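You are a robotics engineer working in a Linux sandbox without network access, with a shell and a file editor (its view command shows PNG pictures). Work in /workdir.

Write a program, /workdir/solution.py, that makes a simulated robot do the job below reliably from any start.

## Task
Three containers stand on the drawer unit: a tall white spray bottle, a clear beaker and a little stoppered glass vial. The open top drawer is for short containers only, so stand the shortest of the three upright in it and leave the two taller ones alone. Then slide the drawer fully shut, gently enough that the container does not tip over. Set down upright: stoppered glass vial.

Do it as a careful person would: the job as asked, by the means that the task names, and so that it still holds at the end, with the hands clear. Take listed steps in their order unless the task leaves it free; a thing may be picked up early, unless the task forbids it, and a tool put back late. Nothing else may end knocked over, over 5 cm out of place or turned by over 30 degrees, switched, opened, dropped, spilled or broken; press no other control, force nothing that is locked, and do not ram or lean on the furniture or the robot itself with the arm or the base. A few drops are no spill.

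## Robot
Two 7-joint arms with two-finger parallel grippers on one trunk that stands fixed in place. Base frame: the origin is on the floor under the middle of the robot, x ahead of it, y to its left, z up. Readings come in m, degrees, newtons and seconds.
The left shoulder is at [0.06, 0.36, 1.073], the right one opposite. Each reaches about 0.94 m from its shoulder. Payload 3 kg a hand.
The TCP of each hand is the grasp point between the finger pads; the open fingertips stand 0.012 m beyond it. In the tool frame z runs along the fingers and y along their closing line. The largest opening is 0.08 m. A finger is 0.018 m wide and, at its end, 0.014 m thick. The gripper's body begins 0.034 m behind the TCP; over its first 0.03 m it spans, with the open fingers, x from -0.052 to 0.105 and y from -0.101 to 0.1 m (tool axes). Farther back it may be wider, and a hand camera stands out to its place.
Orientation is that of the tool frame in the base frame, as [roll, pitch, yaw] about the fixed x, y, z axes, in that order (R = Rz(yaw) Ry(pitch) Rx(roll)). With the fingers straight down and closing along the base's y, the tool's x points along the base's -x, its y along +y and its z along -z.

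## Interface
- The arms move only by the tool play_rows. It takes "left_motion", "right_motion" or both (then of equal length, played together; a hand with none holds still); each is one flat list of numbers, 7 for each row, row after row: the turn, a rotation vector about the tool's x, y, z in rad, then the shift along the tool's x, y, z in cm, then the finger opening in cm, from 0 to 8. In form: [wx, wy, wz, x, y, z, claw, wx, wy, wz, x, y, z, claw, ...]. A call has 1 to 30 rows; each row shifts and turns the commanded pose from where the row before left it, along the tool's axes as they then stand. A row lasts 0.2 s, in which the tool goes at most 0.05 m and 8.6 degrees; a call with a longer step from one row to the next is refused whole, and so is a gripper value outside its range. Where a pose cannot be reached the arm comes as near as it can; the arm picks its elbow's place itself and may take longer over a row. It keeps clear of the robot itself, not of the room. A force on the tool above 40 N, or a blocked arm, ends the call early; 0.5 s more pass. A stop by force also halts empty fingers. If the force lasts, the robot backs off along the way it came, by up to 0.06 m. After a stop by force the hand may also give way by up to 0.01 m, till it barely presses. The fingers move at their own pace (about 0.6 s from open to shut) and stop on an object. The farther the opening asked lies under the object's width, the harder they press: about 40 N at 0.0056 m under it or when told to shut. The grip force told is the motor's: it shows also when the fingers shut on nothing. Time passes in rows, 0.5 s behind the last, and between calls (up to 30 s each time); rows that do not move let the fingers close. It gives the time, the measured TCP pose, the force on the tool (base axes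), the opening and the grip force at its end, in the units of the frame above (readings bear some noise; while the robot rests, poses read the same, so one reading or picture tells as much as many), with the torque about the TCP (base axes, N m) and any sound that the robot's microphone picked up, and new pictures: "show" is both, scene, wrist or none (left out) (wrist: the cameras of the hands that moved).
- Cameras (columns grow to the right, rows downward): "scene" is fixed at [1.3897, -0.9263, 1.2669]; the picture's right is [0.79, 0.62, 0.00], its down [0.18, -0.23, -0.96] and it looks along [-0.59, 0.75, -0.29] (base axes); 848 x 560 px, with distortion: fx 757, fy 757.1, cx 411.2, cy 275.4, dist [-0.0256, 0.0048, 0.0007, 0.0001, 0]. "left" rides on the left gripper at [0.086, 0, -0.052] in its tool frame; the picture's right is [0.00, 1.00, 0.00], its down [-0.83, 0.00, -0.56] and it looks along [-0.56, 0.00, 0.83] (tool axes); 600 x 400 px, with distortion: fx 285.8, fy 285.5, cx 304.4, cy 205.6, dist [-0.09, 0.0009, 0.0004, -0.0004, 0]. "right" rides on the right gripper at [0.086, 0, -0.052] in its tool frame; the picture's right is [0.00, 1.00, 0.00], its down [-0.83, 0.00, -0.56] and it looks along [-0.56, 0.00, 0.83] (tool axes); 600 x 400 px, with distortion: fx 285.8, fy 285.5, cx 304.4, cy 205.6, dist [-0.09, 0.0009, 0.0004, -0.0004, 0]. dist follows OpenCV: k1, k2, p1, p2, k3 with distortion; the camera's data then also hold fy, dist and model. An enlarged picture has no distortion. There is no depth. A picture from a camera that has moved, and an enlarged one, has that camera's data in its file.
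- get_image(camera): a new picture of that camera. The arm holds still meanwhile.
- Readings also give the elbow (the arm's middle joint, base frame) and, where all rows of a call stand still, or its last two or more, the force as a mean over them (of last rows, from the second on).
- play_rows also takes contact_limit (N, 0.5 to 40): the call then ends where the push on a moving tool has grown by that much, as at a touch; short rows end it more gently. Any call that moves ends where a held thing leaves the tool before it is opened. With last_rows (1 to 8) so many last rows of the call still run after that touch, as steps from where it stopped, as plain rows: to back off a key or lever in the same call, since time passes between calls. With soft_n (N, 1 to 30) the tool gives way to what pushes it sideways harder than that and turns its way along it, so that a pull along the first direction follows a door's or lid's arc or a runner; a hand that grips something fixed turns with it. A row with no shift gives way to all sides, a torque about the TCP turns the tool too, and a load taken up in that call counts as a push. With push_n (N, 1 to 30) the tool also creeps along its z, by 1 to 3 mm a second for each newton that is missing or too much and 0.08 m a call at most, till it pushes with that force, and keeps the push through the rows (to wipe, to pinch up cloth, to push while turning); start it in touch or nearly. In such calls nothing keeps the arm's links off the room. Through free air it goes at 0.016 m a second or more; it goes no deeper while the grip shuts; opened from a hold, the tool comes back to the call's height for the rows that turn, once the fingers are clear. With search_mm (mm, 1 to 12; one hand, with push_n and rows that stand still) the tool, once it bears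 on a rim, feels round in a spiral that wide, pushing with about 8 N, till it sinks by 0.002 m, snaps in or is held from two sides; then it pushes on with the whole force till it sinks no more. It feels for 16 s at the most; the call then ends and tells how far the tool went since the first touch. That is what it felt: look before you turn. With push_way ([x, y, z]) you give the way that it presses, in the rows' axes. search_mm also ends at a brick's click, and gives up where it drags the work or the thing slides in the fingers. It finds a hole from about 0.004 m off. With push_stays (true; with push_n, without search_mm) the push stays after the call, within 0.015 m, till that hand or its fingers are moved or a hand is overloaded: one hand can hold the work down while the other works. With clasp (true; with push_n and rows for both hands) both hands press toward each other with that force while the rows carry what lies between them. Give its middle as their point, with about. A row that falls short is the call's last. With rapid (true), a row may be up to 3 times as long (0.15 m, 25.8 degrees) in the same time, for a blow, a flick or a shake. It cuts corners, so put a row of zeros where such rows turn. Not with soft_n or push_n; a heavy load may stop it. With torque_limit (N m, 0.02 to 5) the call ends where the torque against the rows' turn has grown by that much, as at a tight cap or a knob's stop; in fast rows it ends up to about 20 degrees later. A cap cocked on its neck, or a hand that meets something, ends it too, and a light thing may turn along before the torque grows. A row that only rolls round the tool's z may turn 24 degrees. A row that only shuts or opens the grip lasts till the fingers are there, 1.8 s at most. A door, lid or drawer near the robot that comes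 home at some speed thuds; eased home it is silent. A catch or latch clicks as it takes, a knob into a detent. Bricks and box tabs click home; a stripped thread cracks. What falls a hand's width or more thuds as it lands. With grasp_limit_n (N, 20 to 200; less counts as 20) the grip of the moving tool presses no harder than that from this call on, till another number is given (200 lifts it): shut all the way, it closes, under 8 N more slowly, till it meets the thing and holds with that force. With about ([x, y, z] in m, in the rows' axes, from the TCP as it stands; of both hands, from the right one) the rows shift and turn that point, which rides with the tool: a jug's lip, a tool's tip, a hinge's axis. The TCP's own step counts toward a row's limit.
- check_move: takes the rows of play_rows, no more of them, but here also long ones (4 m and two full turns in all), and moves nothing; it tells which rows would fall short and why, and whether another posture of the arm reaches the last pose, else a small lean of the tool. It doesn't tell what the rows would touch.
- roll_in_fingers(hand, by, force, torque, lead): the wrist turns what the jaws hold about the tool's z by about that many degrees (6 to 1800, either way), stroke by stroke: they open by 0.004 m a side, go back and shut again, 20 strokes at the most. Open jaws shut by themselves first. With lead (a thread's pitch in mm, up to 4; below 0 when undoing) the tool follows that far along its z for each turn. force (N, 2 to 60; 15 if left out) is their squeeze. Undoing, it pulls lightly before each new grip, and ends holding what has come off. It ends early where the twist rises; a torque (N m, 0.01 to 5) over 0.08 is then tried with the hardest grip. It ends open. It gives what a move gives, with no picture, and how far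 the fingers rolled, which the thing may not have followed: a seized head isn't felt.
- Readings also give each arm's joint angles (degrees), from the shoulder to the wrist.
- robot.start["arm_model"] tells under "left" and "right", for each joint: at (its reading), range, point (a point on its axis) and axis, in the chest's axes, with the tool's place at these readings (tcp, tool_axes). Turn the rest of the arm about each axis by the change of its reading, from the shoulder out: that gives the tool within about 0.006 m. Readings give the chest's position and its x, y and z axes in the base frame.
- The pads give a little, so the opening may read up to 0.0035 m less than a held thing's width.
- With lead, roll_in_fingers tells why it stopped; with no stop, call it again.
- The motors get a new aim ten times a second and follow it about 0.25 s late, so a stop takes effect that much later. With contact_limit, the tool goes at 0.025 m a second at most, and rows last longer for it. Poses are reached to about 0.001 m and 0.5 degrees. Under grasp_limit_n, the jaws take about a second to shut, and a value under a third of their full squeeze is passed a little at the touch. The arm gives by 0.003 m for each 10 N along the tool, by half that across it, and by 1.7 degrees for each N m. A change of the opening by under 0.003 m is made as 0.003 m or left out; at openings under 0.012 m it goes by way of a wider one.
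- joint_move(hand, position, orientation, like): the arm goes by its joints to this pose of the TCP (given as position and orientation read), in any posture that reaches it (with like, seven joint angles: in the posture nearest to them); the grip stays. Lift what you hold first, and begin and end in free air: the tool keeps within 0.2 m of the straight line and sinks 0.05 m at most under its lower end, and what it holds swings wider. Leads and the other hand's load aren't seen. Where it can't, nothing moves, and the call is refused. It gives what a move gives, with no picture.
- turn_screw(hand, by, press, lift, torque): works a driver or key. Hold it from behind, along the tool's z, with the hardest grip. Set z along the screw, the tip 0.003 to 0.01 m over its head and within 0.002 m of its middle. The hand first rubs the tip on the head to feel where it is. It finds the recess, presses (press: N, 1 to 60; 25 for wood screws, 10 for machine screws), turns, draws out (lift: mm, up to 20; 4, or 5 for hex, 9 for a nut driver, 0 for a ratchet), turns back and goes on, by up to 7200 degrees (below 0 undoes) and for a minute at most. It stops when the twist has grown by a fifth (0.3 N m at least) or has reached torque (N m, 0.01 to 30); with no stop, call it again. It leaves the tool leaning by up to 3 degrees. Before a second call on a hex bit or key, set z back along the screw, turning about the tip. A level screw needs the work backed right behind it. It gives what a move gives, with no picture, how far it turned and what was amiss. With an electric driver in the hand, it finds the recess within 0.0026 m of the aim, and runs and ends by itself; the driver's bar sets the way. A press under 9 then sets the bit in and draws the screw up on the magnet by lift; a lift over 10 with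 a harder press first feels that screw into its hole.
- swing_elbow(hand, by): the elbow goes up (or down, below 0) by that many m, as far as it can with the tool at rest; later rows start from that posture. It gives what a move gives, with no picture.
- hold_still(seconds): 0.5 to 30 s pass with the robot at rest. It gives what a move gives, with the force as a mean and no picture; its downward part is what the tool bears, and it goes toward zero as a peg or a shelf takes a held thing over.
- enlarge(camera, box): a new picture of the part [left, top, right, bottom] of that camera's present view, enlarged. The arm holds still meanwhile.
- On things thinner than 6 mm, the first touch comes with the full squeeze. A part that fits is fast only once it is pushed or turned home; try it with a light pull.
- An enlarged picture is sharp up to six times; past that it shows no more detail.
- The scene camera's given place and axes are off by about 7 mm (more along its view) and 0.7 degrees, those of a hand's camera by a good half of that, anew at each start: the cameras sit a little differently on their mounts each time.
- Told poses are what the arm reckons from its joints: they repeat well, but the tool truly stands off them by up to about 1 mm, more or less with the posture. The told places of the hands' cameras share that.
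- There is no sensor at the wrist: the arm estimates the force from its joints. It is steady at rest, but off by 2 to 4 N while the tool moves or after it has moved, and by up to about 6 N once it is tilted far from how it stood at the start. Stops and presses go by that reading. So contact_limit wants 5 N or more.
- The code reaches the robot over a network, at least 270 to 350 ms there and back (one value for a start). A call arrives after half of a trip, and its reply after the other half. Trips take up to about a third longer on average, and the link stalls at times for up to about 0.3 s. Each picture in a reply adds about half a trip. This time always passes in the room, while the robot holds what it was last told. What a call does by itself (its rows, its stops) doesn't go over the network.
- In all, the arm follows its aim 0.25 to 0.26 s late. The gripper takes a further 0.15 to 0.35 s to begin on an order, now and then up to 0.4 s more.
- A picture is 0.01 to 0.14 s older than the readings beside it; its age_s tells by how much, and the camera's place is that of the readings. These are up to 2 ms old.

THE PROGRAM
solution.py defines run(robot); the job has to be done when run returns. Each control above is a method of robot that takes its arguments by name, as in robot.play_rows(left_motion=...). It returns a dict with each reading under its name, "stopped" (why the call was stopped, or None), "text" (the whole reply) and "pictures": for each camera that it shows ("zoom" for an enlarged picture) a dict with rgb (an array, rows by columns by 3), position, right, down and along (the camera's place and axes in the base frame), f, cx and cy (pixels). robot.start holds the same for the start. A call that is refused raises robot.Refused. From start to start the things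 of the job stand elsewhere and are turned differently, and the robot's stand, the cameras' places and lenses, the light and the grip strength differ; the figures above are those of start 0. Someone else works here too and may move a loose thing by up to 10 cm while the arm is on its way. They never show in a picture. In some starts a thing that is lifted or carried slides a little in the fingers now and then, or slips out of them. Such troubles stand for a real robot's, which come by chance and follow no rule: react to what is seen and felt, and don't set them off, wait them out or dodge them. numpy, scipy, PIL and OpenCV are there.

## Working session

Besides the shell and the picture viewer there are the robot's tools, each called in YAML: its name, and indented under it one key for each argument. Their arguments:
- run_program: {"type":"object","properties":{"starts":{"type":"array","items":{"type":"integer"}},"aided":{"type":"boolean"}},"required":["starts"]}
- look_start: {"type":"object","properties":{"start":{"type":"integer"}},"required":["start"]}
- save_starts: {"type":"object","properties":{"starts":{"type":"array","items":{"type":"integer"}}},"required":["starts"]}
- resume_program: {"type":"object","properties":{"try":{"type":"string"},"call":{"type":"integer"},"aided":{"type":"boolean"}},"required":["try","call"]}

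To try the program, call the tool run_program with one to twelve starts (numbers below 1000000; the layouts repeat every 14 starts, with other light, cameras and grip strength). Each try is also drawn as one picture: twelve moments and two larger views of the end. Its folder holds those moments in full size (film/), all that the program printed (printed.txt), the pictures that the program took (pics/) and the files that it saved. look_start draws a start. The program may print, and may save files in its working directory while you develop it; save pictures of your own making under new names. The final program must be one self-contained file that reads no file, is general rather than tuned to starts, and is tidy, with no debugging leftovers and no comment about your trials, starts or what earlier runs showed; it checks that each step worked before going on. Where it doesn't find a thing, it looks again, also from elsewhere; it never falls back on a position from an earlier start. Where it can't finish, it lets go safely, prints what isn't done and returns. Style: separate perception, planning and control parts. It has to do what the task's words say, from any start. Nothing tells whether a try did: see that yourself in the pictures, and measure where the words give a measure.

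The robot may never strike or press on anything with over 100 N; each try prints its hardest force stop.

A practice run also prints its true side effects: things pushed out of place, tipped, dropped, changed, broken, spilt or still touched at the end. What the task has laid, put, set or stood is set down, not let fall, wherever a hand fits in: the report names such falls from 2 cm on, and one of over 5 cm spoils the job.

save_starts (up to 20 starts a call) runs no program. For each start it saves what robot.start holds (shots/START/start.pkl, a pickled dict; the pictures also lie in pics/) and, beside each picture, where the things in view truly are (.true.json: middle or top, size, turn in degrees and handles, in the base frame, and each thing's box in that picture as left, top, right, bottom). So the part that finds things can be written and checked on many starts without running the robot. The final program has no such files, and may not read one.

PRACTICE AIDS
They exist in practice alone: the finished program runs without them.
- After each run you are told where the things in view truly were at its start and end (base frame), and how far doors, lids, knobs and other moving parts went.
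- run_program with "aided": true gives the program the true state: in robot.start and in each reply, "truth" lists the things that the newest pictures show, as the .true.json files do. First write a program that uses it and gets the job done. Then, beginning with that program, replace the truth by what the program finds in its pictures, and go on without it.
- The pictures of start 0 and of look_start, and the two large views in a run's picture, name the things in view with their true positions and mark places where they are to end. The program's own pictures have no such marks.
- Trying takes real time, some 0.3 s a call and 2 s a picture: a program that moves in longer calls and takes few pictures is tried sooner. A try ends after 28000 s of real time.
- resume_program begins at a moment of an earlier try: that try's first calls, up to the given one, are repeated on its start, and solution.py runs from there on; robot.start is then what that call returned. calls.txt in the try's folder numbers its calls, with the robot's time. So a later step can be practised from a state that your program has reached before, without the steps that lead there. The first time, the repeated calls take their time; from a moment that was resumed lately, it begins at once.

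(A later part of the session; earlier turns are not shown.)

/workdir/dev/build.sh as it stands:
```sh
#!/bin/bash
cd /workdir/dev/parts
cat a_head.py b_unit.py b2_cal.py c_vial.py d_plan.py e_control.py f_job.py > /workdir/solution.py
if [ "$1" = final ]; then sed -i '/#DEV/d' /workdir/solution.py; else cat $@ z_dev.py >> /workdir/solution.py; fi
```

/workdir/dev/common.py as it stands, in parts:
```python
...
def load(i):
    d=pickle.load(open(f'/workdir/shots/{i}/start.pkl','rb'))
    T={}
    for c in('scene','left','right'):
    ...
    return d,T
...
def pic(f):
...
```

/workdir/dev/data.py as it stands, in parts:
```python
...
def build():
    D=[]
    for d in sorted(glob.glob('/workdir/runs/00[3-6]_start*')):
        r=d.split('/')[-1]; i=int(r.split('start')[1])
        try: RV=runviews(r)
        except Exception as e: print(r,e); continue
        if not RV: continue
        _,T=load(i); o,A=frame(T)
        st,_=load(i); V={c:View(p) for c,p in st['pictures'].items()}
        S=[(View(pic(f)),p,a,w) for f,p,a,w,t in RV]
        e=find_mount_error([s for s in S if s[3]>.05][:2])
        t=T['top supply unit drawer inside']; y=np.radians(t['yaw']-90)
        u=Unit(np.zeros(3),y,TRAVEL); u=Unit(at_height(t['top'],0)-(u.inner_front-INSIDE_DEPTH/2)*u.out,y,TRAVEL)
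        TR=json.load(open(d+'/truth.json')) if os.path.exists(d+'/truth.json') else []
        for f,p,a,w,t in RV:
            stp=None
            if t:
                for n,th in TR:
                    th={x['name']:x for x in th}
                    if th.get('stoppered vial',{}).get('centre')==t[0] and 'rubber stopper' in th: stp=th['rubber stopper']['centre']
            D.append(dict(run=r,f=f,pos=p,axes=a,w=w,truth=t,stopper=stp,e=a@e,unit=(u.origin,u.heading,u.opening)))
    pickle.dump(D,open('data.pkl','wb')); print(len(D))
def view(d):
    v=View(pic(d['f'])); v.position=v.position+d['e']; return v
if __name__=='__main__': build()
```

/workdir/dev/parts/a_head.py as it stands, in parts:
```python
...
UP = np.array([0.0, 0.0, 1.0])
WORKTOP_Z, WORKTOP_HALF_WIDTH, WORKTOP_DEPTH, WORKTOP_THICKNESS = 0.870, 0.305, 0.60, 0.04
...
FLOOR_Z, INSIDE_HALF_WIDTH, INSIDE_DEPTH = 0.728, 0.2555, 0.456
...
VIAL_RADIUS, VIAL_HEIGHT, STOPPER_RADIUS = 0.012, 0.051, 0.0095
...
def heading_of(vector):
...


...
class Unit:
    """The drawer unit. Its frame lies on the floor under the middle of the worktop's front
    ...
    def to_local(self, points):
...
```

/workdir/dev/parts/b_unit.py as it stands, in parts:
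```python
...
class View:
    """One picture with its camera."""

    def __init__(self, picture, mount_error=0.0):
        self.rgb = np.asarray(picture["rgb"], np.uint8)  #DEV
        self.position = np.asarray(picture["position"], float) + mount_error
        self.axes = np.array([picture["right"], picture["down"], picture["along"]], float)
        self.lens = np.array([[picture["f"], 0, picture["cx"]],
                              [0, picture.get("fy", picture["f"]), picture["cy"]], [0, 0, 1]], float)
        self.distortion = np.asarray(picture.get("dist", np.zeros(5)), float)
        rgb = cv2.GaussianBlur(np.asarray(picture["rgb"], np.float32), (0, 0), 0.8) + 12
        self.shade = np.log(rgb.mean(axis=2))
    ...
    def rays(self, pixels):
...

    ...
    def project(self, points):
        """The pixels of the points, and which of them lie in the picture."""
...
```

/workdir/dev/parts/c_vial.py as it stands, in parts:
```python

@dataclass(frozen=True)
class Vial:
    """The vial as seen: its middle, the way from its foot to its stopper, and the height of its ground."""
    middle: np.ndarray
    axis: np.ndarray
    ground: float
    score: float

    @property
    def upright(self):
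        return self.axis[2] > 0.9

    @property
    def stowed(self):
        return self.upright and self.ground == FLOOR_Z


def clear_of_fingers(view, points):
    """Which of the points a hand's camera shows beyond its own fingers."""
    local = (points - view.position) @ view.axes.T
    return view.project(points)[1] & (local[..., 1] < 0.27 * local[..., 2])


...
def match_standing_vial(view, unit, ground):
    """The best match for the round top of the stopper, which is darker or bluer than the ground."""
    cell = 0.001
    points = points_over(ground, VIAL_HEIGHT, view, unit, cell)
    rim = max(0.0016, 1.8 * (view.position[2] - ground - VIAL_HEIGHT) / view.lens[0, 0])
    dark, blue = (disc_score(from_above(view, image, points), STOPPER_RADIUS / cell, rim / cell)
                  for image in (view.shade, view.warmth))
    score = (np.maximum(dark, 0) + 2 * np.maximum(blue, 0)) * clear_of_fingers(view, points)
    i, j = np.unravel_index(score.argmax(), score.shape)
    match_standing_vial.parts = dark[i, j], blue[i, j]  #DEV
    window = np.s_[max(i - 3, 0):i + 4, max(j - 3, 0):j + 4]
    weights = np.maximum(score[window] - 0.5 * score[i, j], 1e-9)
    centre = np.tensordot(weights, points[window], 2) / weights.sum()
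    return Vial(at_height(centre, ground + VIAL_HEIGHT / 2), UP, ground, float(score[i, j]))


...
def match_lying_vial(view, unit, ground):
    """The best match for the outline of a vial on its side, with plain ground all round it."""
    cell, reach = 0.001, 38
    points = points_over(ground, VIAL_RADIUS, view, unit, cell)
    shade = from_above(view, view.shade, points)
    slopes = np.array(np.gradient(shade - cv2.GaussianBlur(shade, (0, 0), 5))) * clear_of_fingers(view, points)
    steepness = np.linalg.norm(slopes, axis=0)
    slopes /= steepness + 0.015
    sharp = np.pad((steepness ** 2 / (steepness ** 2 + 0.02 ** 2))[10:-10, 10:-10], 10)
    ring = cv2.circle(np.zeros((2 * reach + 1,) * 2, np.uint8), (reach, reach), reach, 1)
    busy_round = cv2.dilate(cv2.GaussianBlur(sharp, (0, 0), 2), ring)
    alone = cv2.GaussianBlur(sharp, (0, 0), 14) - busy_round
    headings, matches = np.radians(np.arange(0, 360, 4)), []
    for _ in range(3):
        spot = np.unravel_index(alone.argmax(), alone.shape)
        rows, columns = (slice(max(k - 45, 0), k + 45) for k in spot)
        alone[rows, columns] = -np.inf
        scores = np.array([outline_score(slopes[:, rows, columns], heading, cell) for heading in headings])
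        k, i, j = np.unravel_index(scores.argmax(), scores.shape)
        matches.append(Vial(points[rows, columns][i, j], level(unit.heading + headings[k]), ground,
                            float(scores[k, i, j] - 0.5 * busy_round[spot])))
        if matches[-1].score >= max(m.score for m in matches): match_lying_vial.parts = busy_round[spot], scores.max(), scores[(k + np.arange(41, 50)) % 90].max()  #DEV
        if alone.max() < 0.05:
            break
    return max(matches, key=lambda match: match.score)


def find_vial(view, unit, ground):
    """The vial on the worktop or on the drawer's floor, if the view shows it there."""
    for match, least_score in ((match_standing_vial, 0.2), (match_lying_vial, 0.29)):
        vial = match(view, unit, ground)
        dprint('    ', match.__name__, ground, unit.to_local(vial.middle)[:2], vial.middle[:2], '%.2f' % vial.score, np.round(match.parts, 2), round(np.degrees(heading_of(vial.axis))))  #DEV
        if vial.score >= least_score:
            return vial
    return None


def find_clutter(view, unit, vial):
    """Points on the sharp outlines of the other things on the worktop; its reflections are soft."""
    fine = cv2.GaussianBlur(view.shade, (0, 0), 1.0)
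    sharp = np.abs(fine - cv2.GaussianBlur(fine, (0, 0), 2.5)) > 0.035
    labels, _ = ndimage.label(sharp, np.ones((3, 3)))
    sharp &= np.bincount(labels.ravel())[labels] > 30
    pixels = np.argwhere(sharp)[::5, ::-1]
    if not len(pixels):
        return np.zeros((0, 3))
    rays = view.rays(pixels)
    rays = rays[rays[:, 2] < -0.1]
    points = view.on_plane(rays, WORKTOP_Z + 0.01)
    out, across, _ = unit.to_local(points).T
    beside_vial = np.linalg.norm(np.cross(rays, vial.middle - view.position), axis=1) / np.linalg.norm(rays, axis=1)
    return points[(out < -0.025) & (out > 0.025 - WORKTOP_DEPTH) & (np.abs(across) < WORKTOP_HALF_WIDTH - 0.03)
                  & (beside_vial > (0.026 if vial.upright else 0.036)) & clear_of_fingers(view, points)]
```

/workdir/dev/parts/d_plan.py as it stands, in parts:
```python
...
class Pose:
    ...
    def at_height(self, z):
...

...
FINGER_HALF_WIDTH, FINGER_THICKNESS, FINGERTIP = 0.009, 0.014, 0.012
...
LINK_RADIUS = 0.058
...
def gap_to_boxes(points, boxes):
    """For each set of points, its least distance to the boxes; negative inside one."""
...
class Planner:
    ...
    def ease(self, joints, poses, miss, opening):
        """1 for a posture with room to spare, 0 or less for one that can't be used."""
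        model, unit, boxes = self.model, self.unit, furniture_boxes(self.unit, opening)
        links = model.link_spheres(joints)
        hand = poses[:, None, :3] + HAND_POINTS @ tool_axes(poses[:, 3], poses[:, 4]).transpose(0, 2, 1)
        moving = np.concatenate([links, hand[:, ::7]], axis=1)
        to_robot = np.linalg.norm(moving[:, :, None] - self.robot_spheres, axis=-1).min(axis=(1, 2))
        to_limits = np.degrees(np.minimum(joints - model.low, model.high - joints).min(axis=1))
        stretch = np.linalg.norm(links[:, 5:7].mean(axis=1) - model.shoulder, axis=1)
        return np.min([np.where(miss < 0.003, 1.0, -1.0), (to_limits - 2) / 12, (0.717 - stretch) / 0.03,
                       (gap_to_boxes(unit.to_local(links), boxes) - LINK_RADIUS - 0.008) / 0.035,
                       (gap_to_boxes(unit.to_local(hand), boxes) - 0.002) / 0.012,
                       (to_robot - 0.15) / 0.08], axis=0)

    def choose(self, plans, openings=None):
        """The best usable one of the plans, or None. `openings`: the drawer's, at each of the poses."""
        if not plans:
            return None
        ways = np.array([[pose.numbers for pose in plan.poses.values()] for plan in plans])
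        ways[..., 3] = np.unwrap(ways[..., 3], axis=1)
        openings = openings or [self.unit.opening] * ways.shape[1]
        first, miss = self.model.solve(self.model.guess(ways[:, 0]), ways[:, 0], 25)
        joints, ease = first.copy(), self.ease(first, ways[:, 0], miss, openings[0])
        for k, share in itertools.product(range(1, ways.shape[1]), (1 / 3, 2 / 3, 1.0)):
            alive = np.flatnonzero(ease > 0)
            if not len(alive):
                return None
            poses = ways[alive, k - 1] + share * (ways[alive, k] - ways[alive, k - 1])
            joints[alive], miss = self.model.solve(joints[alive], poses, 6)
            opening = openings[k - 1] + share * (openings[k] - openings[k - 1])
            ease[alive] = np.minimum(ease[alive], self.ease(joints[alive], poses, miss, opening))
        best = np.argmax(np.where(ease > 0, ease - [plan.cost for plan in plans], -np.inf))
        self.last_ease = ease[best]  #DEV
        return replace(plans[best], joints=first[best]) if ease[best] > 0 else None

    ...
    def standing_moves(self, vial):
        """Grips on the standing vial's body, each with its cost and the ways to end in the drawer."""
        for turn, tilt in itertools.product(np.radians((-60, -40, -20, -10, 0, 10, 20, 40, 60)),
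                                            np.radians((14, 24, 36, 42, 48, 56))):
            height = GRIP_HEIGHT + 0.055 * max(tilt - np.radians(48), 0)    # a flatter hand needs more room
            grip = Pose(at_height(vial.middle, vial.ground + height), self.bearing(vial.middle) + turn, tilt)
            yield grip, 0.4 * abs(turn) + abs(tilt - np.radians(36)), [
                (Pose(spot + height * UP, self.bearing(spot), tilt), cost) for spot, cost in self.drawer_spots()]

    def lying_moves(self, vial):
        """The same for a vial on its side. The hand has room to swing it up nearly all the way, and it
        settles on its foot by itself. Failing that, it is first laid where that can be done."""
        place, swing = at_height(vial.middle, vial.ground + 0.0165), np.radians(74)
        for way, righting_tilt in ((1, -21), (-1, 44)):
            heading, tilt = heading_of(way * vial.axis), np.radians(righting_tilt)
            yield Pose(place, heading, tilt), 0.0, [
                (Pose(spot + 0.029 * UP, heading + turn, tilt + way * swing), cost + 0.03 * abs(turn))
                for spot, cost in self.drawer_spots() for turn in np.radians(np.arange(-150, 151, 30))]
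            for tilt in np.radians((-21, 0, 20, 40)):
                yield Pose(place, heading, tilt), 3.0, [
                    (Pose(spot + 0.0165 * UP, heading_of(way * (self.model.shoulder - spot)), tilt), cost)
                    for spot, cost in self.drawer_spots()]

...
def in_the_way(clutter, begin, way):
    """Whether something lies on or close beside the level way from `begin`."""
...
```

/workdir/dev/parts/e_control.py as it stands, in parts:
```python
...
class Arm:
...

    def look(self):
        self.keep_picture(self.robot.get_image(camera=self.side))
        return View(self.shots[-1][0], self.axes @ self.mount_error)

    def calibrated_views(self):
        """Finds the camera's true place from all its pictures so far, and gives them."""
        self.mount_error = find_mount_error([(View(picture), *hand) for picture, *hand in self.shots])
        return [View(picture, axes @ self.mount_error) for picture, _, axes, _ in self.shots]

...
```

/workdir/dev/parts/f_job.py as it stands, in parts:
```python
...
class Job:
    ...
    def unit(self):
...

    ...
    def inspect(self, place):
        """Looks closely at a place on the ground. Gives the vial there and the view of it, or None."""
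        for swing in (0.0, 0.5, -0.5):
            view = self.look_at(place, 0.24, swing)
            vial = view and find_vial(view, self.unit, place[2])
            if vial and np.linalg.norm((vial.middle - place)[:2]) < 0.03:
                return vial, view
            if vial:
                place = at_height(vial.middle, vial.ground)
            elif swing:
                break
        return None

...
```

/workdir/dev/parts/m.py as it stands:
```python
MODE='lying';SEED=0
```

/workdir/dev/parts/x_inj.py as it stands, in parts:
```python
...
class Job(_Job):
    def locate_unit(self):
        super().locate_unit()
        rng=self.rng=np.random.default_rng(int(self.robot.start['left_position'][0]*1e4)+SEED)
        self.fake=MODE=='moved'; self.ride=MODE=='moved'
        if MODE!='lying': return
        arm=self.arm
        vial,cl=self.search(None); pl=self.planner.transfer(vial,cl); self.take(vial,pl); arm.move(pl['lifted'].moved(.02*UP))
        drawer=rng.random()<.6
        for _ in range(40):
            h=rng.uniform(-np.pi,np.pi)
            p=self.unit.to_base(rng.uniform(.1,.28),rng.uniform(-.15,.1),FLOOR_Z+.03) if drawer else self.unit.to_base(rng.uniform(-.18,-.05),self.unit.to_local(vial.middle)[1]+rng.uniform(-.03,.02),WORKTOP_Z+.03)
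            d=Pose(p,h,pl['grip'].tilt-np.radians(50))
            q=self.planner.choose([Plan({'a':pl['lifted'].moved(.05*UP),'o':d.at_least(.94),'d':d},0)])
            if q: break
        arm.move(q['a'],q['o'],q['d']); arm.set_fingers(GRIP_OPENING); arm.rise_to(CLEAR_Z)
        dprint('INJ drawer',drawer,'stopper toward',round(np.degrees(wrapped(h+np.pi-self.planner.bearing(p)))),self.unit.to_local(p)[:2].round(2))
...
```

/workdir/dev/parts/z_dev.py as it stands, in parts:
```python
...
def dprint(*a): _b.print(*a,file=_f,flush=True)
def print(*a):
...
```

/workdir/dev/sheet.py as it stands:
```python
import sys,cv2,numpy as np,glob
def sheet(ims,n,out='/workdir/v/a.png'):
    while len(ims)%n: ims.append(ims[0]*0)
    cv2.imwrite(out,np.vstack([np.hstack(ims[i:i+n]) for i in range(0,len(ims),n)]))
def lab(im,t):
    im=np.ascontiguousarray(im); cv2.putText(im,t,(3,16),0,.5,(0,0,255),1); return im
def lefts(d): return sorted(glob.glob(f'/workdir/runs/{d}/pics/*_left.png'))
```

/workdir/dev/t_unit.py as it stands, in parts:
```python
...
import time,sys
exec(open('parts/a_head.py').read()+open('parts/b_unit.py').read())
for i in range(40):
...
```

```bash
cd /workdir/dev; python - <<'E'
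s=open('parts/d_plan.py').read()
s=s.replace('"""1 for a posture with room to spare, 0 or less for one that can\'t be used."""','"""Rates each posture on several counts: 1 for room to spare, 0 or less where it can\'t be used."""')
a=s.index('        return np.min([np.where(miss'); b=s.index('    def choose')
s=s[:a]+'''        counts = [np.where(miss < 0.003, 1.0, -1.0), (to_limits - 2) / 12, (0.717 - stretch) / 0.03,
                  (gap_to_boxes(unit.to_local(links), boxes) - LINK_RADIUS - 0.01) / 0.05,
                  (gap_to_boxes(unit.to_local(hand), boxes) - 0.002) / 0.012, (to_robot - 0.15) / 0.08]
        return np.minimum(np.column_stack(counts), 1.0)

'''+s[b:]
s=s.replace('alive = np.flatnonzero(ease > 0)','alive = np.flatnonzero(ease.min(axis=1) > 0)')
s=s.replace('''        best = np.argmax(np.where(ease > 0, ease - [plan.cost for plan in plans], -np.inf))
        self.last_ease = ease[best]  #DEV
        return replace(plans[best], joints=first[best]) if ease[best] > 0 else None''','''        usable = ease.min(axis=1) > 0
        best = np.argmax(np.where(usable, ease.sum(axis=1) - [plan.cost for plan in plans], -np.inf))
        self.last_ease = ease[best].min()  #DEV
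        return replace(plans[best], joints=first[best]) if usable[best] else None''')
s=s.replace('place, swing = at_height(vial.middle, vial.ground + 0.0165), np.radians(74)','height, swing = 0.0175, np.radians(74)\n        place = at_height(vial.middle, vial.ground + height)').replace('spot + 0.0165 * UP','spot + height * UP')
open('parts/d_plan.py','w').write(s)
E
sed -i "s#runs/00\[3-6\]_start#runs/0*_start#; s/_,T=load(i);/_,T=load(i%14);/; /st,_=load(i); V=/d" data.py; OPENBLAS_NUM_THREADS=1 python data.py; OPENBLAS_NUM_THREADS=1 python t_v.py SL
```

```text
546
S true 248 missed 0 time 0.3 score pct [0.2308 0.4192 0.5216 0.5858 1.0383] err [0.0014 0.0038 0.006 ]
 weakest
    011_start53/pics/022_left.png 0.87 h0.24 s0.23 err0.001 None [0.09 0.07] [-0.13 -0.17]
    004_start4/pics/012_left.png 0.87 h0.16 s0.25 err0.001 None [0.06 0.1 ] [-0.13 -0.17]
    011_start45/pics/021_left.png 0.87 h0.24 s0.31 err0.003 None [0.13 0.09] [-0.14 -0.01]
    011_start45/pics/018_left.png 0.87 h0.17 s0.31 err0.002 None [0.21 0.05] [-0.14 -0.01]
 missed
 false
    008_start45/pics/011_left.png 0.728 h0.52 s0.28 err0.257 None [ 0.28 -0.06] [ 0.11 -0.09]
    008_start45/pics/009_left.png 0.728 h0.52 s0.28 err0.263 None [ 0.28 -0.06] [ 0.12 -0.08]
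    011_start45/pics/008_left.png 0.728 h0.52 s0.28 err0.260 None [ 0.28 -0.06] [ 0.11 -0.09]
    011_start45/pics/011_left.png 0.728 h0.52 s0.27 err0.260 None [ 0.27 -0.06] [ 0.11 -0.08]
    006_start22/pics/016_left.png 0.87 h0.36 s0.14 err0.228 None [ 0.14 -0.  ] [-0.27 -0.3 ]
    012_start48/pics/032_left.png 0.87 h0.37 s0.14 err0.145 None [0.14 0.  ] [-0.22 -0.29]
L true 41 missed 0 time 0.68 score pct [0.2184 0.2745 0.3646 0.4101 0.5424] err [0.0034 0.0063 0.0099]
 weakest
    012_start42/pics/029_left.png 0.728 h0.52 s0.22 err0.010 -170 [0.13 0.29 0.21] [0.22 0.03]
    012_start23/pics/032_left.png 0.728 h0.52 s0.23 err0.009 -2 [0.14 0.3  0.29] [0.13 0.05]
    012_start49/pics/032_left.png 0.728 h0.51 s0.27 err0.009 -11 [0.05 0.3  0.25] [ 0.15 -0.08]
    006_start20/pics/016_left.png 0.87 h0.36 s0.30 err0.001 -1 [0.21 0.4  0.35] [-0.1  -0.16]
 angle [-1, 3, -1, 3, 3, 0, 0, 0, 4, 0, 179, -1, 3, 3, 3, 0, -2, 2, 2, -2, 2, 4, 0, 0, 0, 0, -2, -2, -2, -170, 6, 2, 0, 0, 3, 3, 0, -4, -11, 1, 1]
 missed
 false
    011_start50/pics/005_left.png 0.87 h0.33 s0.33 err0.005 None [0.04 0.35 0.31] [-0.17 -0.1 ]
    008_start50/pics/005_left.png 0.87 h0.33 s0.30 err0.005 None [0.03 0.31 0.3 ] [-0.17 -0.1 ]
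    007_start2/pics/014_left.png 0.87 h0.33 s0.29 err0.003 None [0.02 0.3  0.28] [-0.13 -0.21]
    007_start2/pics/006_left.png 0.87 h0.33 s0.29 err0.009 None [0.02 0.3  0.29] [-0.12 -0.2 ]
    012_start48/pics/013_left.png 0.87 h0.23 s0.29 err0.012 None [0.05 0.31 0.29] [-0.14 -0.14]
    007_start6/pics/013_left.png 0.87 h0.24 s0.28 err0.003 None [0.06 0.31 0.3 ] [-0.13 -0.15]
```

```bash
cd /workdir/dev; grep -m1 -B1 " 0.22 " ../runs/012_start44/dev.txt; cat > s.py <<'E'
from data import *
from sheet import *
D=pickle.load(open('data.pkl','rb')); ims=[]
def show(d,g):
    v=view(d); u=Unit(*d['unit']); r=match_standing_vial(v,u,g); im=v.rgb[...,::-1].copy()
    cv2.circle(im,tuple(v.project(r.middle+.0255*UP)[0].astype(int)),25,(0,255,0))
    for p in v.project(find_clutter(v,u,r))[0].astype(int): cv2.circle(im,tuple(p),1,(0,0,255))
    ims.append(lab(im,d['f'][14:]+' %.2f'%r.score))
by={d['f'][14:]:k for k,d in enumerate(D)}
k=by['011_start53/pics/022_left.png']; show(D[k],.87); show(D[k+1],.87)
k=by['011_start45/pics/021_left.png']; show(D[k+1],.87)
show(D[by['008_start45/pics/011_left.png']],.728)
sheet(ims,2)
E
python s.py
```

```text
  # 21 get_image {'camera': 'left'} [([0.813, 0.398, 0.881], 94)]
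     match_standing_vial 0.87 [-0.1946 -0.2139] [0.8094 0.4071] 0.22 [ 0.22 -0.01] 0
```

View /workdir/v/a.png

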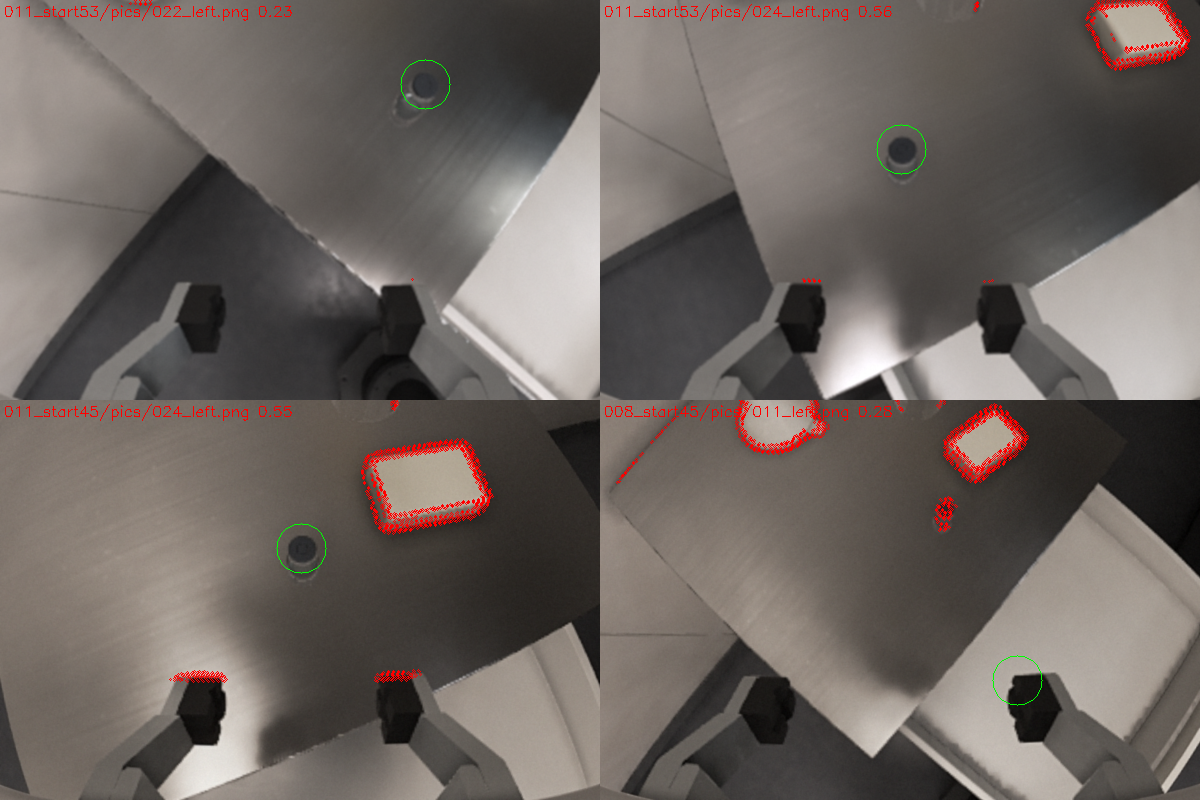

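```bash
cd /workdir/dev; python - <<'E'
s=open('parts/b_unit.py').read()
s=s.replace('''    """One picture with its camera."""

    def __init__(self, picture, mount_error=0.0):''','''    """One picture with its camera; for a hand's camera, also with the place of the fingertips."""

    def __init__(self, picture, mount_error=0.0, fingertips=None):
        self.fingertips = fingertips''')
open('parts/b_unit.py','w').write(s)
s=open('parts/c_vial.py').read()
s=s.replace('''    local = (points - view.position) @ view.axes.T
    return view.project(points)[1] & (local[..., 1] < 0.27 * local[..., 2])''','''    local, tips = ((each - view.position) @ view.axes.T for each in (points, view.fingertips))
    return view.project(points)[1] & (local[..., 1] < (tips[1] / tips[2] - 0.02) * local[..., 2])''')
s=s.replace('(np.maximum(dark, 0) + 2 * np.maximum(blue, 0)) * clear_of_fingers(view, points)','(np.maximum(dark, 0) + 3 * blue) * clear_of_fingers(view, points) / SURE_DISC')
s=s.replace('float(scores[k, i, j] - 0.5 * busy_round[spot])))','float(scores[k, i, j] - 0.5 * busy_round[spot]) / SURE_OUTLINE))')
s=s.replace('''    score: float

    @property
    def upright''','''    score: float                     # from 1 on, there is no doubt

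    @property
    def upright''')
s=s.replace('''

@dataclass(frozen=True)
class Vial''','''

SURE_DISC, SURE_OUTLINE = 0.25, 0.34


@dataclass(frozen=True)
class Vial''',1)
a=s.index('def find_vial'); b=s.index('def find_clutter')
s=s[:a]+'''def find_vial(view, unit, ground):
    """The vial, or something that may be it, on the worktop or on the drawer's floor."""
    vial = match_standing_vial(view, unit, ground)
    if vial.score < 1.2:
        vial = max(vial, match_lying_vial(view, unit, ground), key=lambda match: match.score)
    dprint('    ', 'match_standing' if vial.upright else 'match_lying', ground, unit.to_local(vial.middle)[:2], vial.middle[:2], '%.1f' % vial.score, round(np.degrees(heading_of(vial.axis))))  #DEV
    return vial if vial.score > 0.63 else None


'''+s[b:]
s=s.replace('return self.upright and self.ground == FLOOR_Z','return self.upright and self.ground == FLOOR_Z and self.score >= 1')
open('parts/c_vial.py','w').write(s)
s=open('parts/e_control.py').read()
s=s.replace('''    def look(self):''','''    def view_of(self, shot):
        picture, position, axes, _ = shot
        return View(picture, axes @ self.mount_error, position + axes @ (FINGER_HALF_WIDTH, 0.0, FINGERTIP))

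    def look(self):''')
s=s.replace('return View(self.shots[-1][0], self.axes @ self.mount_error)','return self.view_of(self.shots[-1])').replace('[View(picture, axes @ self.mount_error) for picture, _, axes, _ in self.shots]','[self.view_of(shot) for shot in self.shots]')
open('parts/e_control.py','w').write(s)
s=open('parts/f_job.py').read()
s=s.replace('if vial and np.linalg.norm((vial.middle - place)[:2]) < 0.03:','if vial and vial.score >= 1 and np.linalg.norm((vial.middle - place)[:2]) < 0.03:')
open('parts/f_job.py','w').write(s)
s=open('data.py').read()
s=s.replace("v=View(pic(d['f'])); v.position=v.position+d['e']; return v","return View(pic(d['f']),d['e'],d['pos']+d['axes']@(.009,0,.012))")
open('data.py','w').write(s)
E
OPENBLAS_NUM_THREADS=1 python t_v.py S; cat > s.py <<'E'
from data import *
D=pickle.load(open('data.pkl','rb')); n=0
for d in D:
    if not d['truth'] or d['w']<.05 or d['truth'][0][2]<.89 or d['pos'][2]<.98: continue
    v=view(d); u=Unit(*d['unit']); c=np.array(d['truth'][0])
    if not clear_of_fingers(v,c) or np.linalg.norm((v.position-c)[:2])>.2: continue
    cl=find_clutter(v,u,Vial(c,UP,.87,1)); n+=1
    if in_the_way(cl,c,-u.to_local(c)[0]*u.out): print(d['f'])
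print(n)
E
python s.py
```

```text
S true 247 missed 0 time 0.3 score pct [1.1973 1.8261 2.287  2.5706 4.5734] err [0.0014 0.0038 0.006 ]
 weakest
    011_start53/pics/022_left.png 0.87 h0.24 s1.20 err0.001 None [0.09 0.07] [-0.13 -0.17]
    004_start4/pics/012_left.png 0.87 h0.16 s1.39 err0.001 None [0.06 0.1 ] [-0.13 -0.17]
    012_start23/pics/006_left.png 0.87 h0.34 s1.41 err0.003 None [0.28 0.02] [-0.13 -0.06]
    011_start45/pics/018_left.png 0.87 h0.17 s1.45 err0.002 None [0.19 0.06] [-0.14 -0.01]
 missed
 false
    006_start36/pics/020_left.png 0.87 h0.37 s0.59 err0.213 None [0.13 0.01] [-0.26 -0.28]
    012_start48/pics/032_left.png 0.87 h0.37 s0.59 err0.145 None [0.14 0.  ] [-0.22 -0.29]
    006_start22/pics/016_left.png 0.87 h0.36 s0.55 err0.228 None [ 0.14 -0.  ] [-0.27 -0.3 ]
    012_start49/pics/032_left.png 0.728 h0.51 s0.52 err0.032 None [0.09 0.01] [ 0.13 -0.07]
    012_start42/pics/029_left.png 0.87 h0.37 s0.51 err0.543 None [0.13 0.  ] [-0.21 -0.29]
    012_start48/pics/034_left.png 0.87 h0.23 s0.49 err0.124 None [0.11 0.  ] [-0.18 -0.29]
/workdir/runs/008_start40/pics/008_left.png
/workdir/runs/008_start40/pics/011_left.png
/workdir/runs/008_start45/pics/009_left.png
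/workdir/runs/008_start45/pics/011_left.png
/workdir/runs/008_start47/pics/008_left.png
/workdir/runs/008_start47/pics/011_left.png
/workdir/runs/008_start49/pics/007_left.png
/workdir/runs/008_start49/pics/010_left.png
/workdir/runs/008_start50/pics/008_left.png
/workdir/runs/011_start45/pics/008_left.png
/workdir/runs/011_start45/pics/011_left.png
/workdir/runs/012_start47/pics/009_left.png
/workdir/runs/012_start47/pics/011_left.png
/workdir/runs/012_start49/pics/007_left.png
/workdir/runs/012_start49/pics/010_left.png
124
```

```bash
cd /workdir/dev; python - <<'E'
s=open('parts/c_vial.py').read()
a=s.index('    beside_vial = ')
s=s[:a]+'''    along_vial = vial.middle + np.outer((-0.45, 0.0, 0.45), VIAL_HEIGHT * vial.axis) - view.position
    beside_vial = np.linalg.norm(np.cross(rays[:, None], along_vial), axis=2).min(axis=1) / np.linalg.norm(rays, axis=1)
    return points[(out < -0.025) & (out > 0.025 - WORKTOP_DEPTH) & (np.abs(across) < WORKTOP_HALF_WIDTH - 0.03)
                  & (beside_vial > 0.022) & clear_of_fingers(view, points)]
'''
open('parts/c_vial.py','w').write(s)
E
python s.py; OPENBLAS_NUM_THREADS=1 python t_plan.py | cut -c1-150; sed -i 's/            if q: break/            if q: break\n            if _==25: drawer=True/' parts/x_inj.py; echo "MODE='lying';SEED=1" > parts/m.py; ./build.sh x_inj.py m.py
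```

```text
124
[[-164.0, 164.0], [-99.0, 99.0], [-164.0, 164.0], [6.0, 174.0], [-164.0, 164.0], [-33.0, 179.0], [-209.0, 119.0]] []
0 side-1 look 1.0 1.0 1.0 1.0 1.0 1.0 1.0 1.0 T2.0s 0.9 36 [0.16 0.05] cl 1.0 1.0 mv 1.0 -- -- | 1.0 1.0 1.0 1.0 | 1.0 1.0 1.0 1.0 | 1.0 1.0 1.0 1.0
1 side-1 look 1.0 1.0 1.0 1.0 1.0 1.0 1.0 1.0 T3.6s 1.0 36 [0.2  0.05] cl 1.0 1.0 mv 1.0 1.0 1.0 | 1.0 1.0 1.0 1.0 | 1.0 1.0 1.0 1.0 | 1.0 0.9 1.0 1.0
2 side-1 look 1.0 1.0 1.0 1.0 1.0 1.0 1.0 1.0 T3.6s 1.0 36 [0.2  0.05] cl 1.0 1.0 mv 1.0 1.0 1.0 | 1.0 1.0 1.0 1.0 | 1.0 1.0 1.0 1.0 | 1.0 1.0 1.0 1.0
3 side-1 look 1.0 1.0 1.0 1.0 1.0 1.0 1.0 1.0 T1.7s 0.3 36 [0.16 0.05] cl 1.0 1.0 mv 1.0 -- -- | 1.0 1.0 1.0 1.0 | 1.0 1.0 1.0 1.0 | 1.0 1.0 1.0 1.0
4 side-1 look 1.0 1.0 1.0 1.0 1.0 1.0 1.0 1.0 T3.6s 1.0 36 [0.2  0.05] cl 1.0 1.0 mv 1.0 1.0 1.0 | 1.0 1.0 1.0 1.0 | 1.0 1.0 1.0 1.0 | 1.0 1.0 1.0 1.0
5 side-1 look 1.0 1.0 1.0 1.0 1.0 1.0 1.0 1.0 T1.9s 0.9 36 [0.16 0.05] cl 1.0 1.0 mv 1.0 -- -- | 1.0 1.0 1.0 1.0 | 1.0 1.0 1.0 1.0 | 1.0 1.0 1.0 1.0
6 side-1 look 1.0 1.0 1.0 1.0 1.0 1.0 1.0 1.0 T3.4s 1.0 36 [0.2  0.05] cl 1.0 1.0 mv 1.0 1.0 1.0 | 1.0 0.9 1.0 1.0 | 1.0 0.9 1.0 1.0 | 1.0 0.7 1.0 1.0
7 side-1 look 1.0 1.0 1.0 1.0 1.0 1.0 1.0 1.0 T3.4s 1.0 36 [0.24 0.05] cl 1.0 1.0 mv 1.0 1.0 1.0 | 0.9 0.9 1.0 1.0 | 0.9 1.0 1.0 1.0 | 0.9 0.8 1.0 1.0
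8 side-1 look 1.0 1.0 1.0 1.0 1.0 1.0 1.0 1.0 T3.0s 1.0 36 [0.24 0.05] cl 1.0 1.0 mv 1.0 1.0 0.4 | 1.0 0.9 1.0 1.0 | 1.0 0.8 1.0 1.0 | 1.0 0.6 1.0 1.0
9 side-1 look 1.0 0.9 1.0 1.0 1.0 1.0 1.0 1.0 T2.5s 1.0 36 [0.24 0.1 ] cl 1.0 1.0 mv 1.0 1.0 1.0 | 0.9 1.0 1.0 1.0 | 1.0 1.0 1.0 1.0 | 1.0 1.0 1.0 1.0
10 side-1 look 1.0 1.0 1.0 1.0 1.0 1.0 1.0 1.0 T2.7s 1.0 36 [0.16 0.05] cl 1.0 1.0 mv 1.0 0.1 -- | 1.0 1.0 1.0 1.0 | 1.0 1.0 1.0 1.0 | 1.0 1.0 1.0 1.0
11 side-1 look 1.0 1.0 1.0 1.0 1.0 1.0 1.0 1.0 T3.1s 1.0 36 [0.24 0.05] cl 1.0 1.0 mv 1.0 1.0 1.0 | 0.8 0.9 1.0 1.0 | 0.8 1.0 1.0 1.0 | 0.8 0.8 1.0 1.
12 side-1 look 1.0 1.0 1.0 1.0 1.0 1.0 1.0 1.0 T2.1s 1.0 36 [0.2  0.05] cl 1.0 1.0 mv 1.0 -- -- | 1.0 1.0 1.0 1.0 | 1.0 1.0 1.0 1.0 | 1.0 1.0 1.0 1.0
13 side-1 look 1.0 1.0 1.0 1.0 1.0 1.0 1.0 1.0 T3.2s 1.0 36 [0.24 0.05] cl 1.0 1.0 mv 1.0 1.0 1.0 | 0.9 0.9 1.0 1.0 | 0.9 1.0 1.0 1.0 | 0.9 0.8 1.0 1.
```

run_program:
  starts: [42,43,46,52,53,54,55,57]
  aided: true

```text
start 42: the program ran to its end; ended at 222 s after 79 calls; force stops 0; side effects: none; picture: runs/013_start42/film.png
truly, at the start (base frame, m): stoppered vial middle [0.935, 0.267, 0.894], turned -135.0 degrees; top supply unit drawer inside top [0.75, 0.043, 0.728], turned -45.0 degrees; top supply unit drawer middle [0.705, -0.002, 0.744], slid to 0.445 (shut 0.0, open 0.445); rubber stopper middle [0.935, 0.267, 0.916], turned -135.0 degrees
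truly, at the end (base frame, m): stoppered vial middle [1.008, 0.305, 0.752], turned 144.0 degrees; top supply unit drawer middle [1.02, 0.313, 0.744], slid to -0.0 (shut 0.0, open 0.445); cleanroom sponge middle [1.059, 0.183, 0.883]; rubber stopper middle [1.008, 0.305, 0.775], turned 144.0 degrees; inspection lamp button middle [0.499, -0.685, 1.177], slid to -0.0 (shut 0.0, open 0.004); waste beaker middle [1.135, 0.282, 0.917], turned -135.0 degrees
truly, parts that move: top supply unit drawer slides from 0 (shut) to 445 (open) mm: 445 at the start, 0 to 445 on the way, -0 at the end; second supply unit drawer slides from 0 (shut) to 445 (open) mm: 0 at the start, 0 to 0 on the way, 0 at the end; third supply unit drawer slides from 0 (shut) to 445 (open) mm: 0 at the start, 0 to 0 on the way, 0 at the end; inspection lamp button slides from 0 (shut) to 4 (open) mm: -0 at the start, -0 to -0 on the way, -0 at the end
Done: the vial stands in the drawer, and the drawer is shut.

start 43: the program ran to its end; ended at 231 s after 89 calls; force stops 0; side effects: none; picture: runs/013_start43/film.png
truly, at the start (base frame, m): stoppered vial middle [0.783, 0.277, 0.894], turned -135.0 degrees; top supply unit drawer inside top [0.68, -0.027, 0.728], turned -45.0 degrees; top supply unit drawer middle [0.634, -0.073, 0.744], slid to 0.445 (shut 0.0, open 0.445); rubber stopper middle [0.783, 0.277, 0.916], turned -135.0 degrees; waste beaker middle [0.983, 0.293, 0.917], turned -135.0 degrees
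truly, at the end (base frame, m): stoppered vial middle [0.924, 0.355, 0.752], turned 27.0 degrees; top supply unit drawer middle [0.949, 0.242, 0.744], slid to -0.0 (shut 0.0, open 0.445); cleanroom sponge middle [0.989, 0.112, 0.883]; waste beaker middle [0.983, 0.293, 0.917], turned -135.0 degrees; rubber stopper middle [0.924, 0.355, 0.775], turned 27.0 degrees; inspection lamp button middle [0.428, -0.755, 1.177], slid to -0.0 (shut 0.0, open 0.004)
truly, parts that move: top supply unit drawer slides from 0 (shut) to 445 (open) mm: 445 at the start, -0 to 445 on the way, -0 at the end; inspection lamp button slides from 0 (shut) to 4 (open) mm: -0 at the start, -0 to -0 on the way, -0 at the end
Looking again: stopped in row 3 (left hand): the held thing left the tool; the commanded pose is now the measured one
Looking again: stopped in row 10 (left hand): the held thing left the tool; the commanded pose is now the measured one
Done: the vial stands in the drawer, and the drawer is shut.

start 46: the program ran to its end; ended at 219 s after 77 calls; force stops 0; side effects: none; picture: runs/013_start46/film.png
truly, at the start (base frame, m): stoppered vial middle [0.833, 0.369, 0.894], turned -135.0 degrees; top supply unit drawer inside top [0.75, 0.043, 0.728], turned -45.0 degrees; top supply unit drawer middle [0.705, -0.002, 0.744], slid to 0.445 (shut 0.0, open 0.445); rubber stopper middle [0.833, 0.369, 0.916], turned -135.0 degrees
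truly, at the end (base frame, m): stoppered vial middle [1.01, 0.304, 0.752], turned 155.0 degrees; top supply unit drawer middle [1.02, 0.313, 0.744], slid to -0.0 (shut 0.0, open 0.445); cleanroom sponge middle [1.059, 0.183, 0.883]; rubber stopper middle [1.01, 0.304, 0.775], turned 155.0 degrees; inspection lamp button middle [0.499, -0.685, 1.177], slid to -0.0 (shut 0.0, open 0.004); waste beaker middle [1.032, 0.385, 0.917], turned -135.0 degrees
truly, parts that move: top supply unit drawer slides from 0 (shut) to 445 (open) mm: 445 at the start, 0 to 445 on the way, -0 at the end; second supply unit drawer slides from 0 (shut) to 445 (open) mm: 0 at the start, 0 to 0 on the way, 0 at the end; inspection lamp button slides from 0 (shut) to 4 (open) mm: -0 at the start, -0 to -0 on the way, -0 at the end
Done: the vial stands in the drawer, and the drawer is shut.

start 52: the program ran to its end; ended at 167 s after 62 calls; force stops 0; side effects: none; picture: runs/013_start52/film.png
truly, at the start (base frame, m): stoppered vial middle [0.915, 0.349, 0.894], turned -135.0 degrees; top supply unit drawer inside top [0.75, 0.043, 0.728], turned -45.0 degrees; top supply unit drawer middle [0.705, -0.002, 0.744], slid to 0.445 (shut 0.0, open 0.445)
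truly, at the end (base frame, m): stoppered vial middle [1.096, 0.321, 0.752], turned -126.0 degrees; top supply unit drawer middle [1.02, 0.313, 0.744], slid to -0.0 (shut 0.0, open 0.445); cleanroom sponge middle [1.059, 0.183, 0.883]; inspection lamp button middle [0.499, -0.685, 1.177], slid to -0.0 (shut 0.0, open 0.004); waste beaker middle [1.114, 0.365, 0.917], turned -135.0 degrees; rubber stopper middle [1.096, 0.321, 0.775], turned -126.0 degrees
truly, parts that move: top supply unit drawer slides from 0 (shut) to 445 (open) mm: 445 at the start, -0 to 445 on the way, -0 at the end; second supply unit drawer slides from 0 (shut) to 445 (open) mm: 0 at the start, 0 to 0 on the way, 0 at the end; third supply unit drawer slides from 0 (shut) to 445 (open) mm: 0 at the start, 0 to 0 on the way, 0 at the end; inspection lamp button slides from 0 (shut) to 4 (open) mm: -0 at the start, -0 to -0 on the way, -0 at the end
Done: the vial stands in the drawer, and the drawer is shut.

start 53: the program ran to its end; ended at 175 s after 61 calls; force stops 0; side effects: none; picture: runs/013_start53/film.png
truly, at the start (base frame, m): stoppered vial middle [0.695, 0.224, 0.894], turned -135.0 degrees; top supply unit drawer inside top [0.609, -0.098, 0.728], turned -45.0 degrees; top supply unit drawer middle [0.564, -0.143, 0.744], slid to 0.445 (shut 0.0, open 0.445); rubber stopper middle [0.695, 0.224, 0.916], turned -135.0 degrees
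truly, at the end (base frame, m): stoppered vial middle [0.9, 0.2, 0.752], turned -117.0 degrees; top supply unit drawer middle [0.878, 0.171, 0.744], slid to -0.0 (shut 0.0, open 0.445); cleanroom sponge middle [0.918, 0.041, 0.883]; waste beaker middle [0.894, 0.24, 0.917], turned -135.0 degrees; rubber stopper middle [0.9, 0.2, 0.775], turned -117.0 degrees
truly, parts that move: top supply unit drawer slides from 0 (shut) to 445 (open) mm: 445 at the start, -0 to 445 on the way, -0 at the end; second supply unit drawer slides from 0 (shut) to 445 (open) mm: 0 at the start, 0 to 0 on the way, 0 at the end; third supply unit drawer slides from 0 (shut) to 445 (open) mm: 0 at the start, 0 to 0 on the way, 0 at the end
Done: the vial stands in the drawer, and the drawer is shut.

start 54: the program ran to its end; ended at 166 s after 62 calls; force stops 0; side effects: none; picture: runs/013_start54/film.png
truly, at the start (base frame, m): stoppered vial middle [0.933, 0.27, 0.894], turned -135.0 degrees; top supply unit drawer inside top [0.75, 0.043, 0.728], turned -45.0 degrees; top supply unit drawer middle [0.705, -0.002, 0.744], slid to 0.445 (shut 0.0, open 0.445)
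truly, at the end (base frame, m): stoppered vial middle [1.134, 0.288, 0.752], turned -113.0 degrees; top supply unit drawer middle [1.02, 0.313, 0.744], slid to -0.0 (shut 0.0, open 0.445); cleanroom sponge middle [1.059, 0.183, 0.883]; inspection lamp button middle [0.499, -0.685, 1.177], slid to -0.0 (shut 0.0, open 0.004); waste beaker middle [1.132, 0.285, 0.917], turned -135.0 degrees; rubber stopper middle [1.134, 0.288, 0.775], turned -113.0 degrees
truly, parts that move: top supply unit drawer slides from 0 (shut) to 445 (open) mm: 445 at the start, -0 to 445 on the way, -0 at the end; second supply unit drawer slides from 0 (shut) to 445 (open) mm: 0 at the start, 0 to 0 on the way, 0 at the end; third supply unit drawer slides from 0 (shut) to 445 (open) mm: 0 at the start, 0 to 0 on the way, 0 at the end; inspection lamp button slides from 0 (shut) to 4 (open) mm: -0 at the start, -0 to -0 on the way, -0 at the end
Done: the vial stands in the drawer, and the drawer is shut.

start 55: the program ran to its end; ended at 224 s after 82 calls; force stops 0; side effects: none; picture: runs/013_start55/film.png
truly, at the start (base frame, m): stoppered vial middle [0.782, 0.137, 0.894], turned -135.0 degrees; top supply unit drawer inside top [0.609, -0.098, 0.728], turned -45.0 degrees; top supply unit drawer middle [0.564, -0.144, 0.744], slid to 0.445 (shut 0.0, open 0.445); rubber stopper middle [0.782, 0.137, 0.916], turned -135.0 degrees
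truly, at the end (base frame, m): stoppered vial middle [0.867, 0.162, 0.752], turned -177.0 degrees; top supply unit drawer middle [0.878, 0.171, 0.744], slid to -0.0 (shut 0.0, open 0.445); cleanroom sponge middle [0.918, 0.041, 0.883]; rubber stopper middle [0.867, 0.162, 0.775], turned -177.0 degrees; waste beaker middle [0.981, 0.153, 0.917], turned -135.0 degrees
truly, parts that move: top supply unit drawer slides from 0 (shut) to 445 (open) mm: 445 at the start, 0 to 445 on the way, -0 at the end; second supply unit drawer slides from 0 (shut) to 445 (open) mm: 0 at the start, 0 to 0 on the way, 0 at the end; third supply unit drawer slides from 0 (shut) to 445 (open) mm: 0 at the start, 0 to 0 on the way, 0 at the end
Done: the vial stands in the drawer, and the drawer is shut.

start 57: the program ran to its end; ended at 191 s after 71 calls; force stops 0; side effects: none; picture: runs/013_start57/film.png
truly, at the start (base frame, m): stoppered vial middle [0.783, 0.277, 0.894], turned -135.0 degrees; top supply unit drawer inside top [0.68, -0.028, 0.728], turned -45.0 degrees; top supply unit drawer middle [0.634, -0.073, 0.744], slid to 0.445 (shut 0.0, open 0.445); rubber stopper middle [0.783, 0.277, 0.916], turned -135.0 degrees
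truly, at the end (base frame, m): stoppered vial middle [1.061, 0.22, 0.752], turned -115.0 degrees; top supply unit drawer middle [0.949, 0.242, 0.744], slid to -0.0 (shut 0.0, open 0.445); cleanroom sponge middle [0.989, 0.112, 0.883]; waste beaker middle [0.983, 0.293, 0.917], turned -135.0 degrees; inspection lamp button middle [0.428, -0.755, 1.177], slid to -0.0 (shut 0.0, open 0.004); rubber stopper middle [1.061, 0.22, 0.775], turned -115.0 degrees
truly, parts that move: top supply unit drawer slides from 0 (shut) to 445 (open) mm: 445 at the start, -0 to 445 on the way, -0 at the end; second supply unit drawer slides from 0 (shut) to 445 (open) mm: 0 at the start, 0 to 0 on the way, 0 at the end; third supply unit drawer slides from 0 (shut) to 445 (open) mm: 0 at the start, 0 to 0 on the way, 0 at the end; inspection lamp button slides from 0 (shut) to 4 (open) mm: -0 at the start, -0 to -0 on the way, -0 at the end
Done: the vial stands in the drawer, and the drawer is shut.
```

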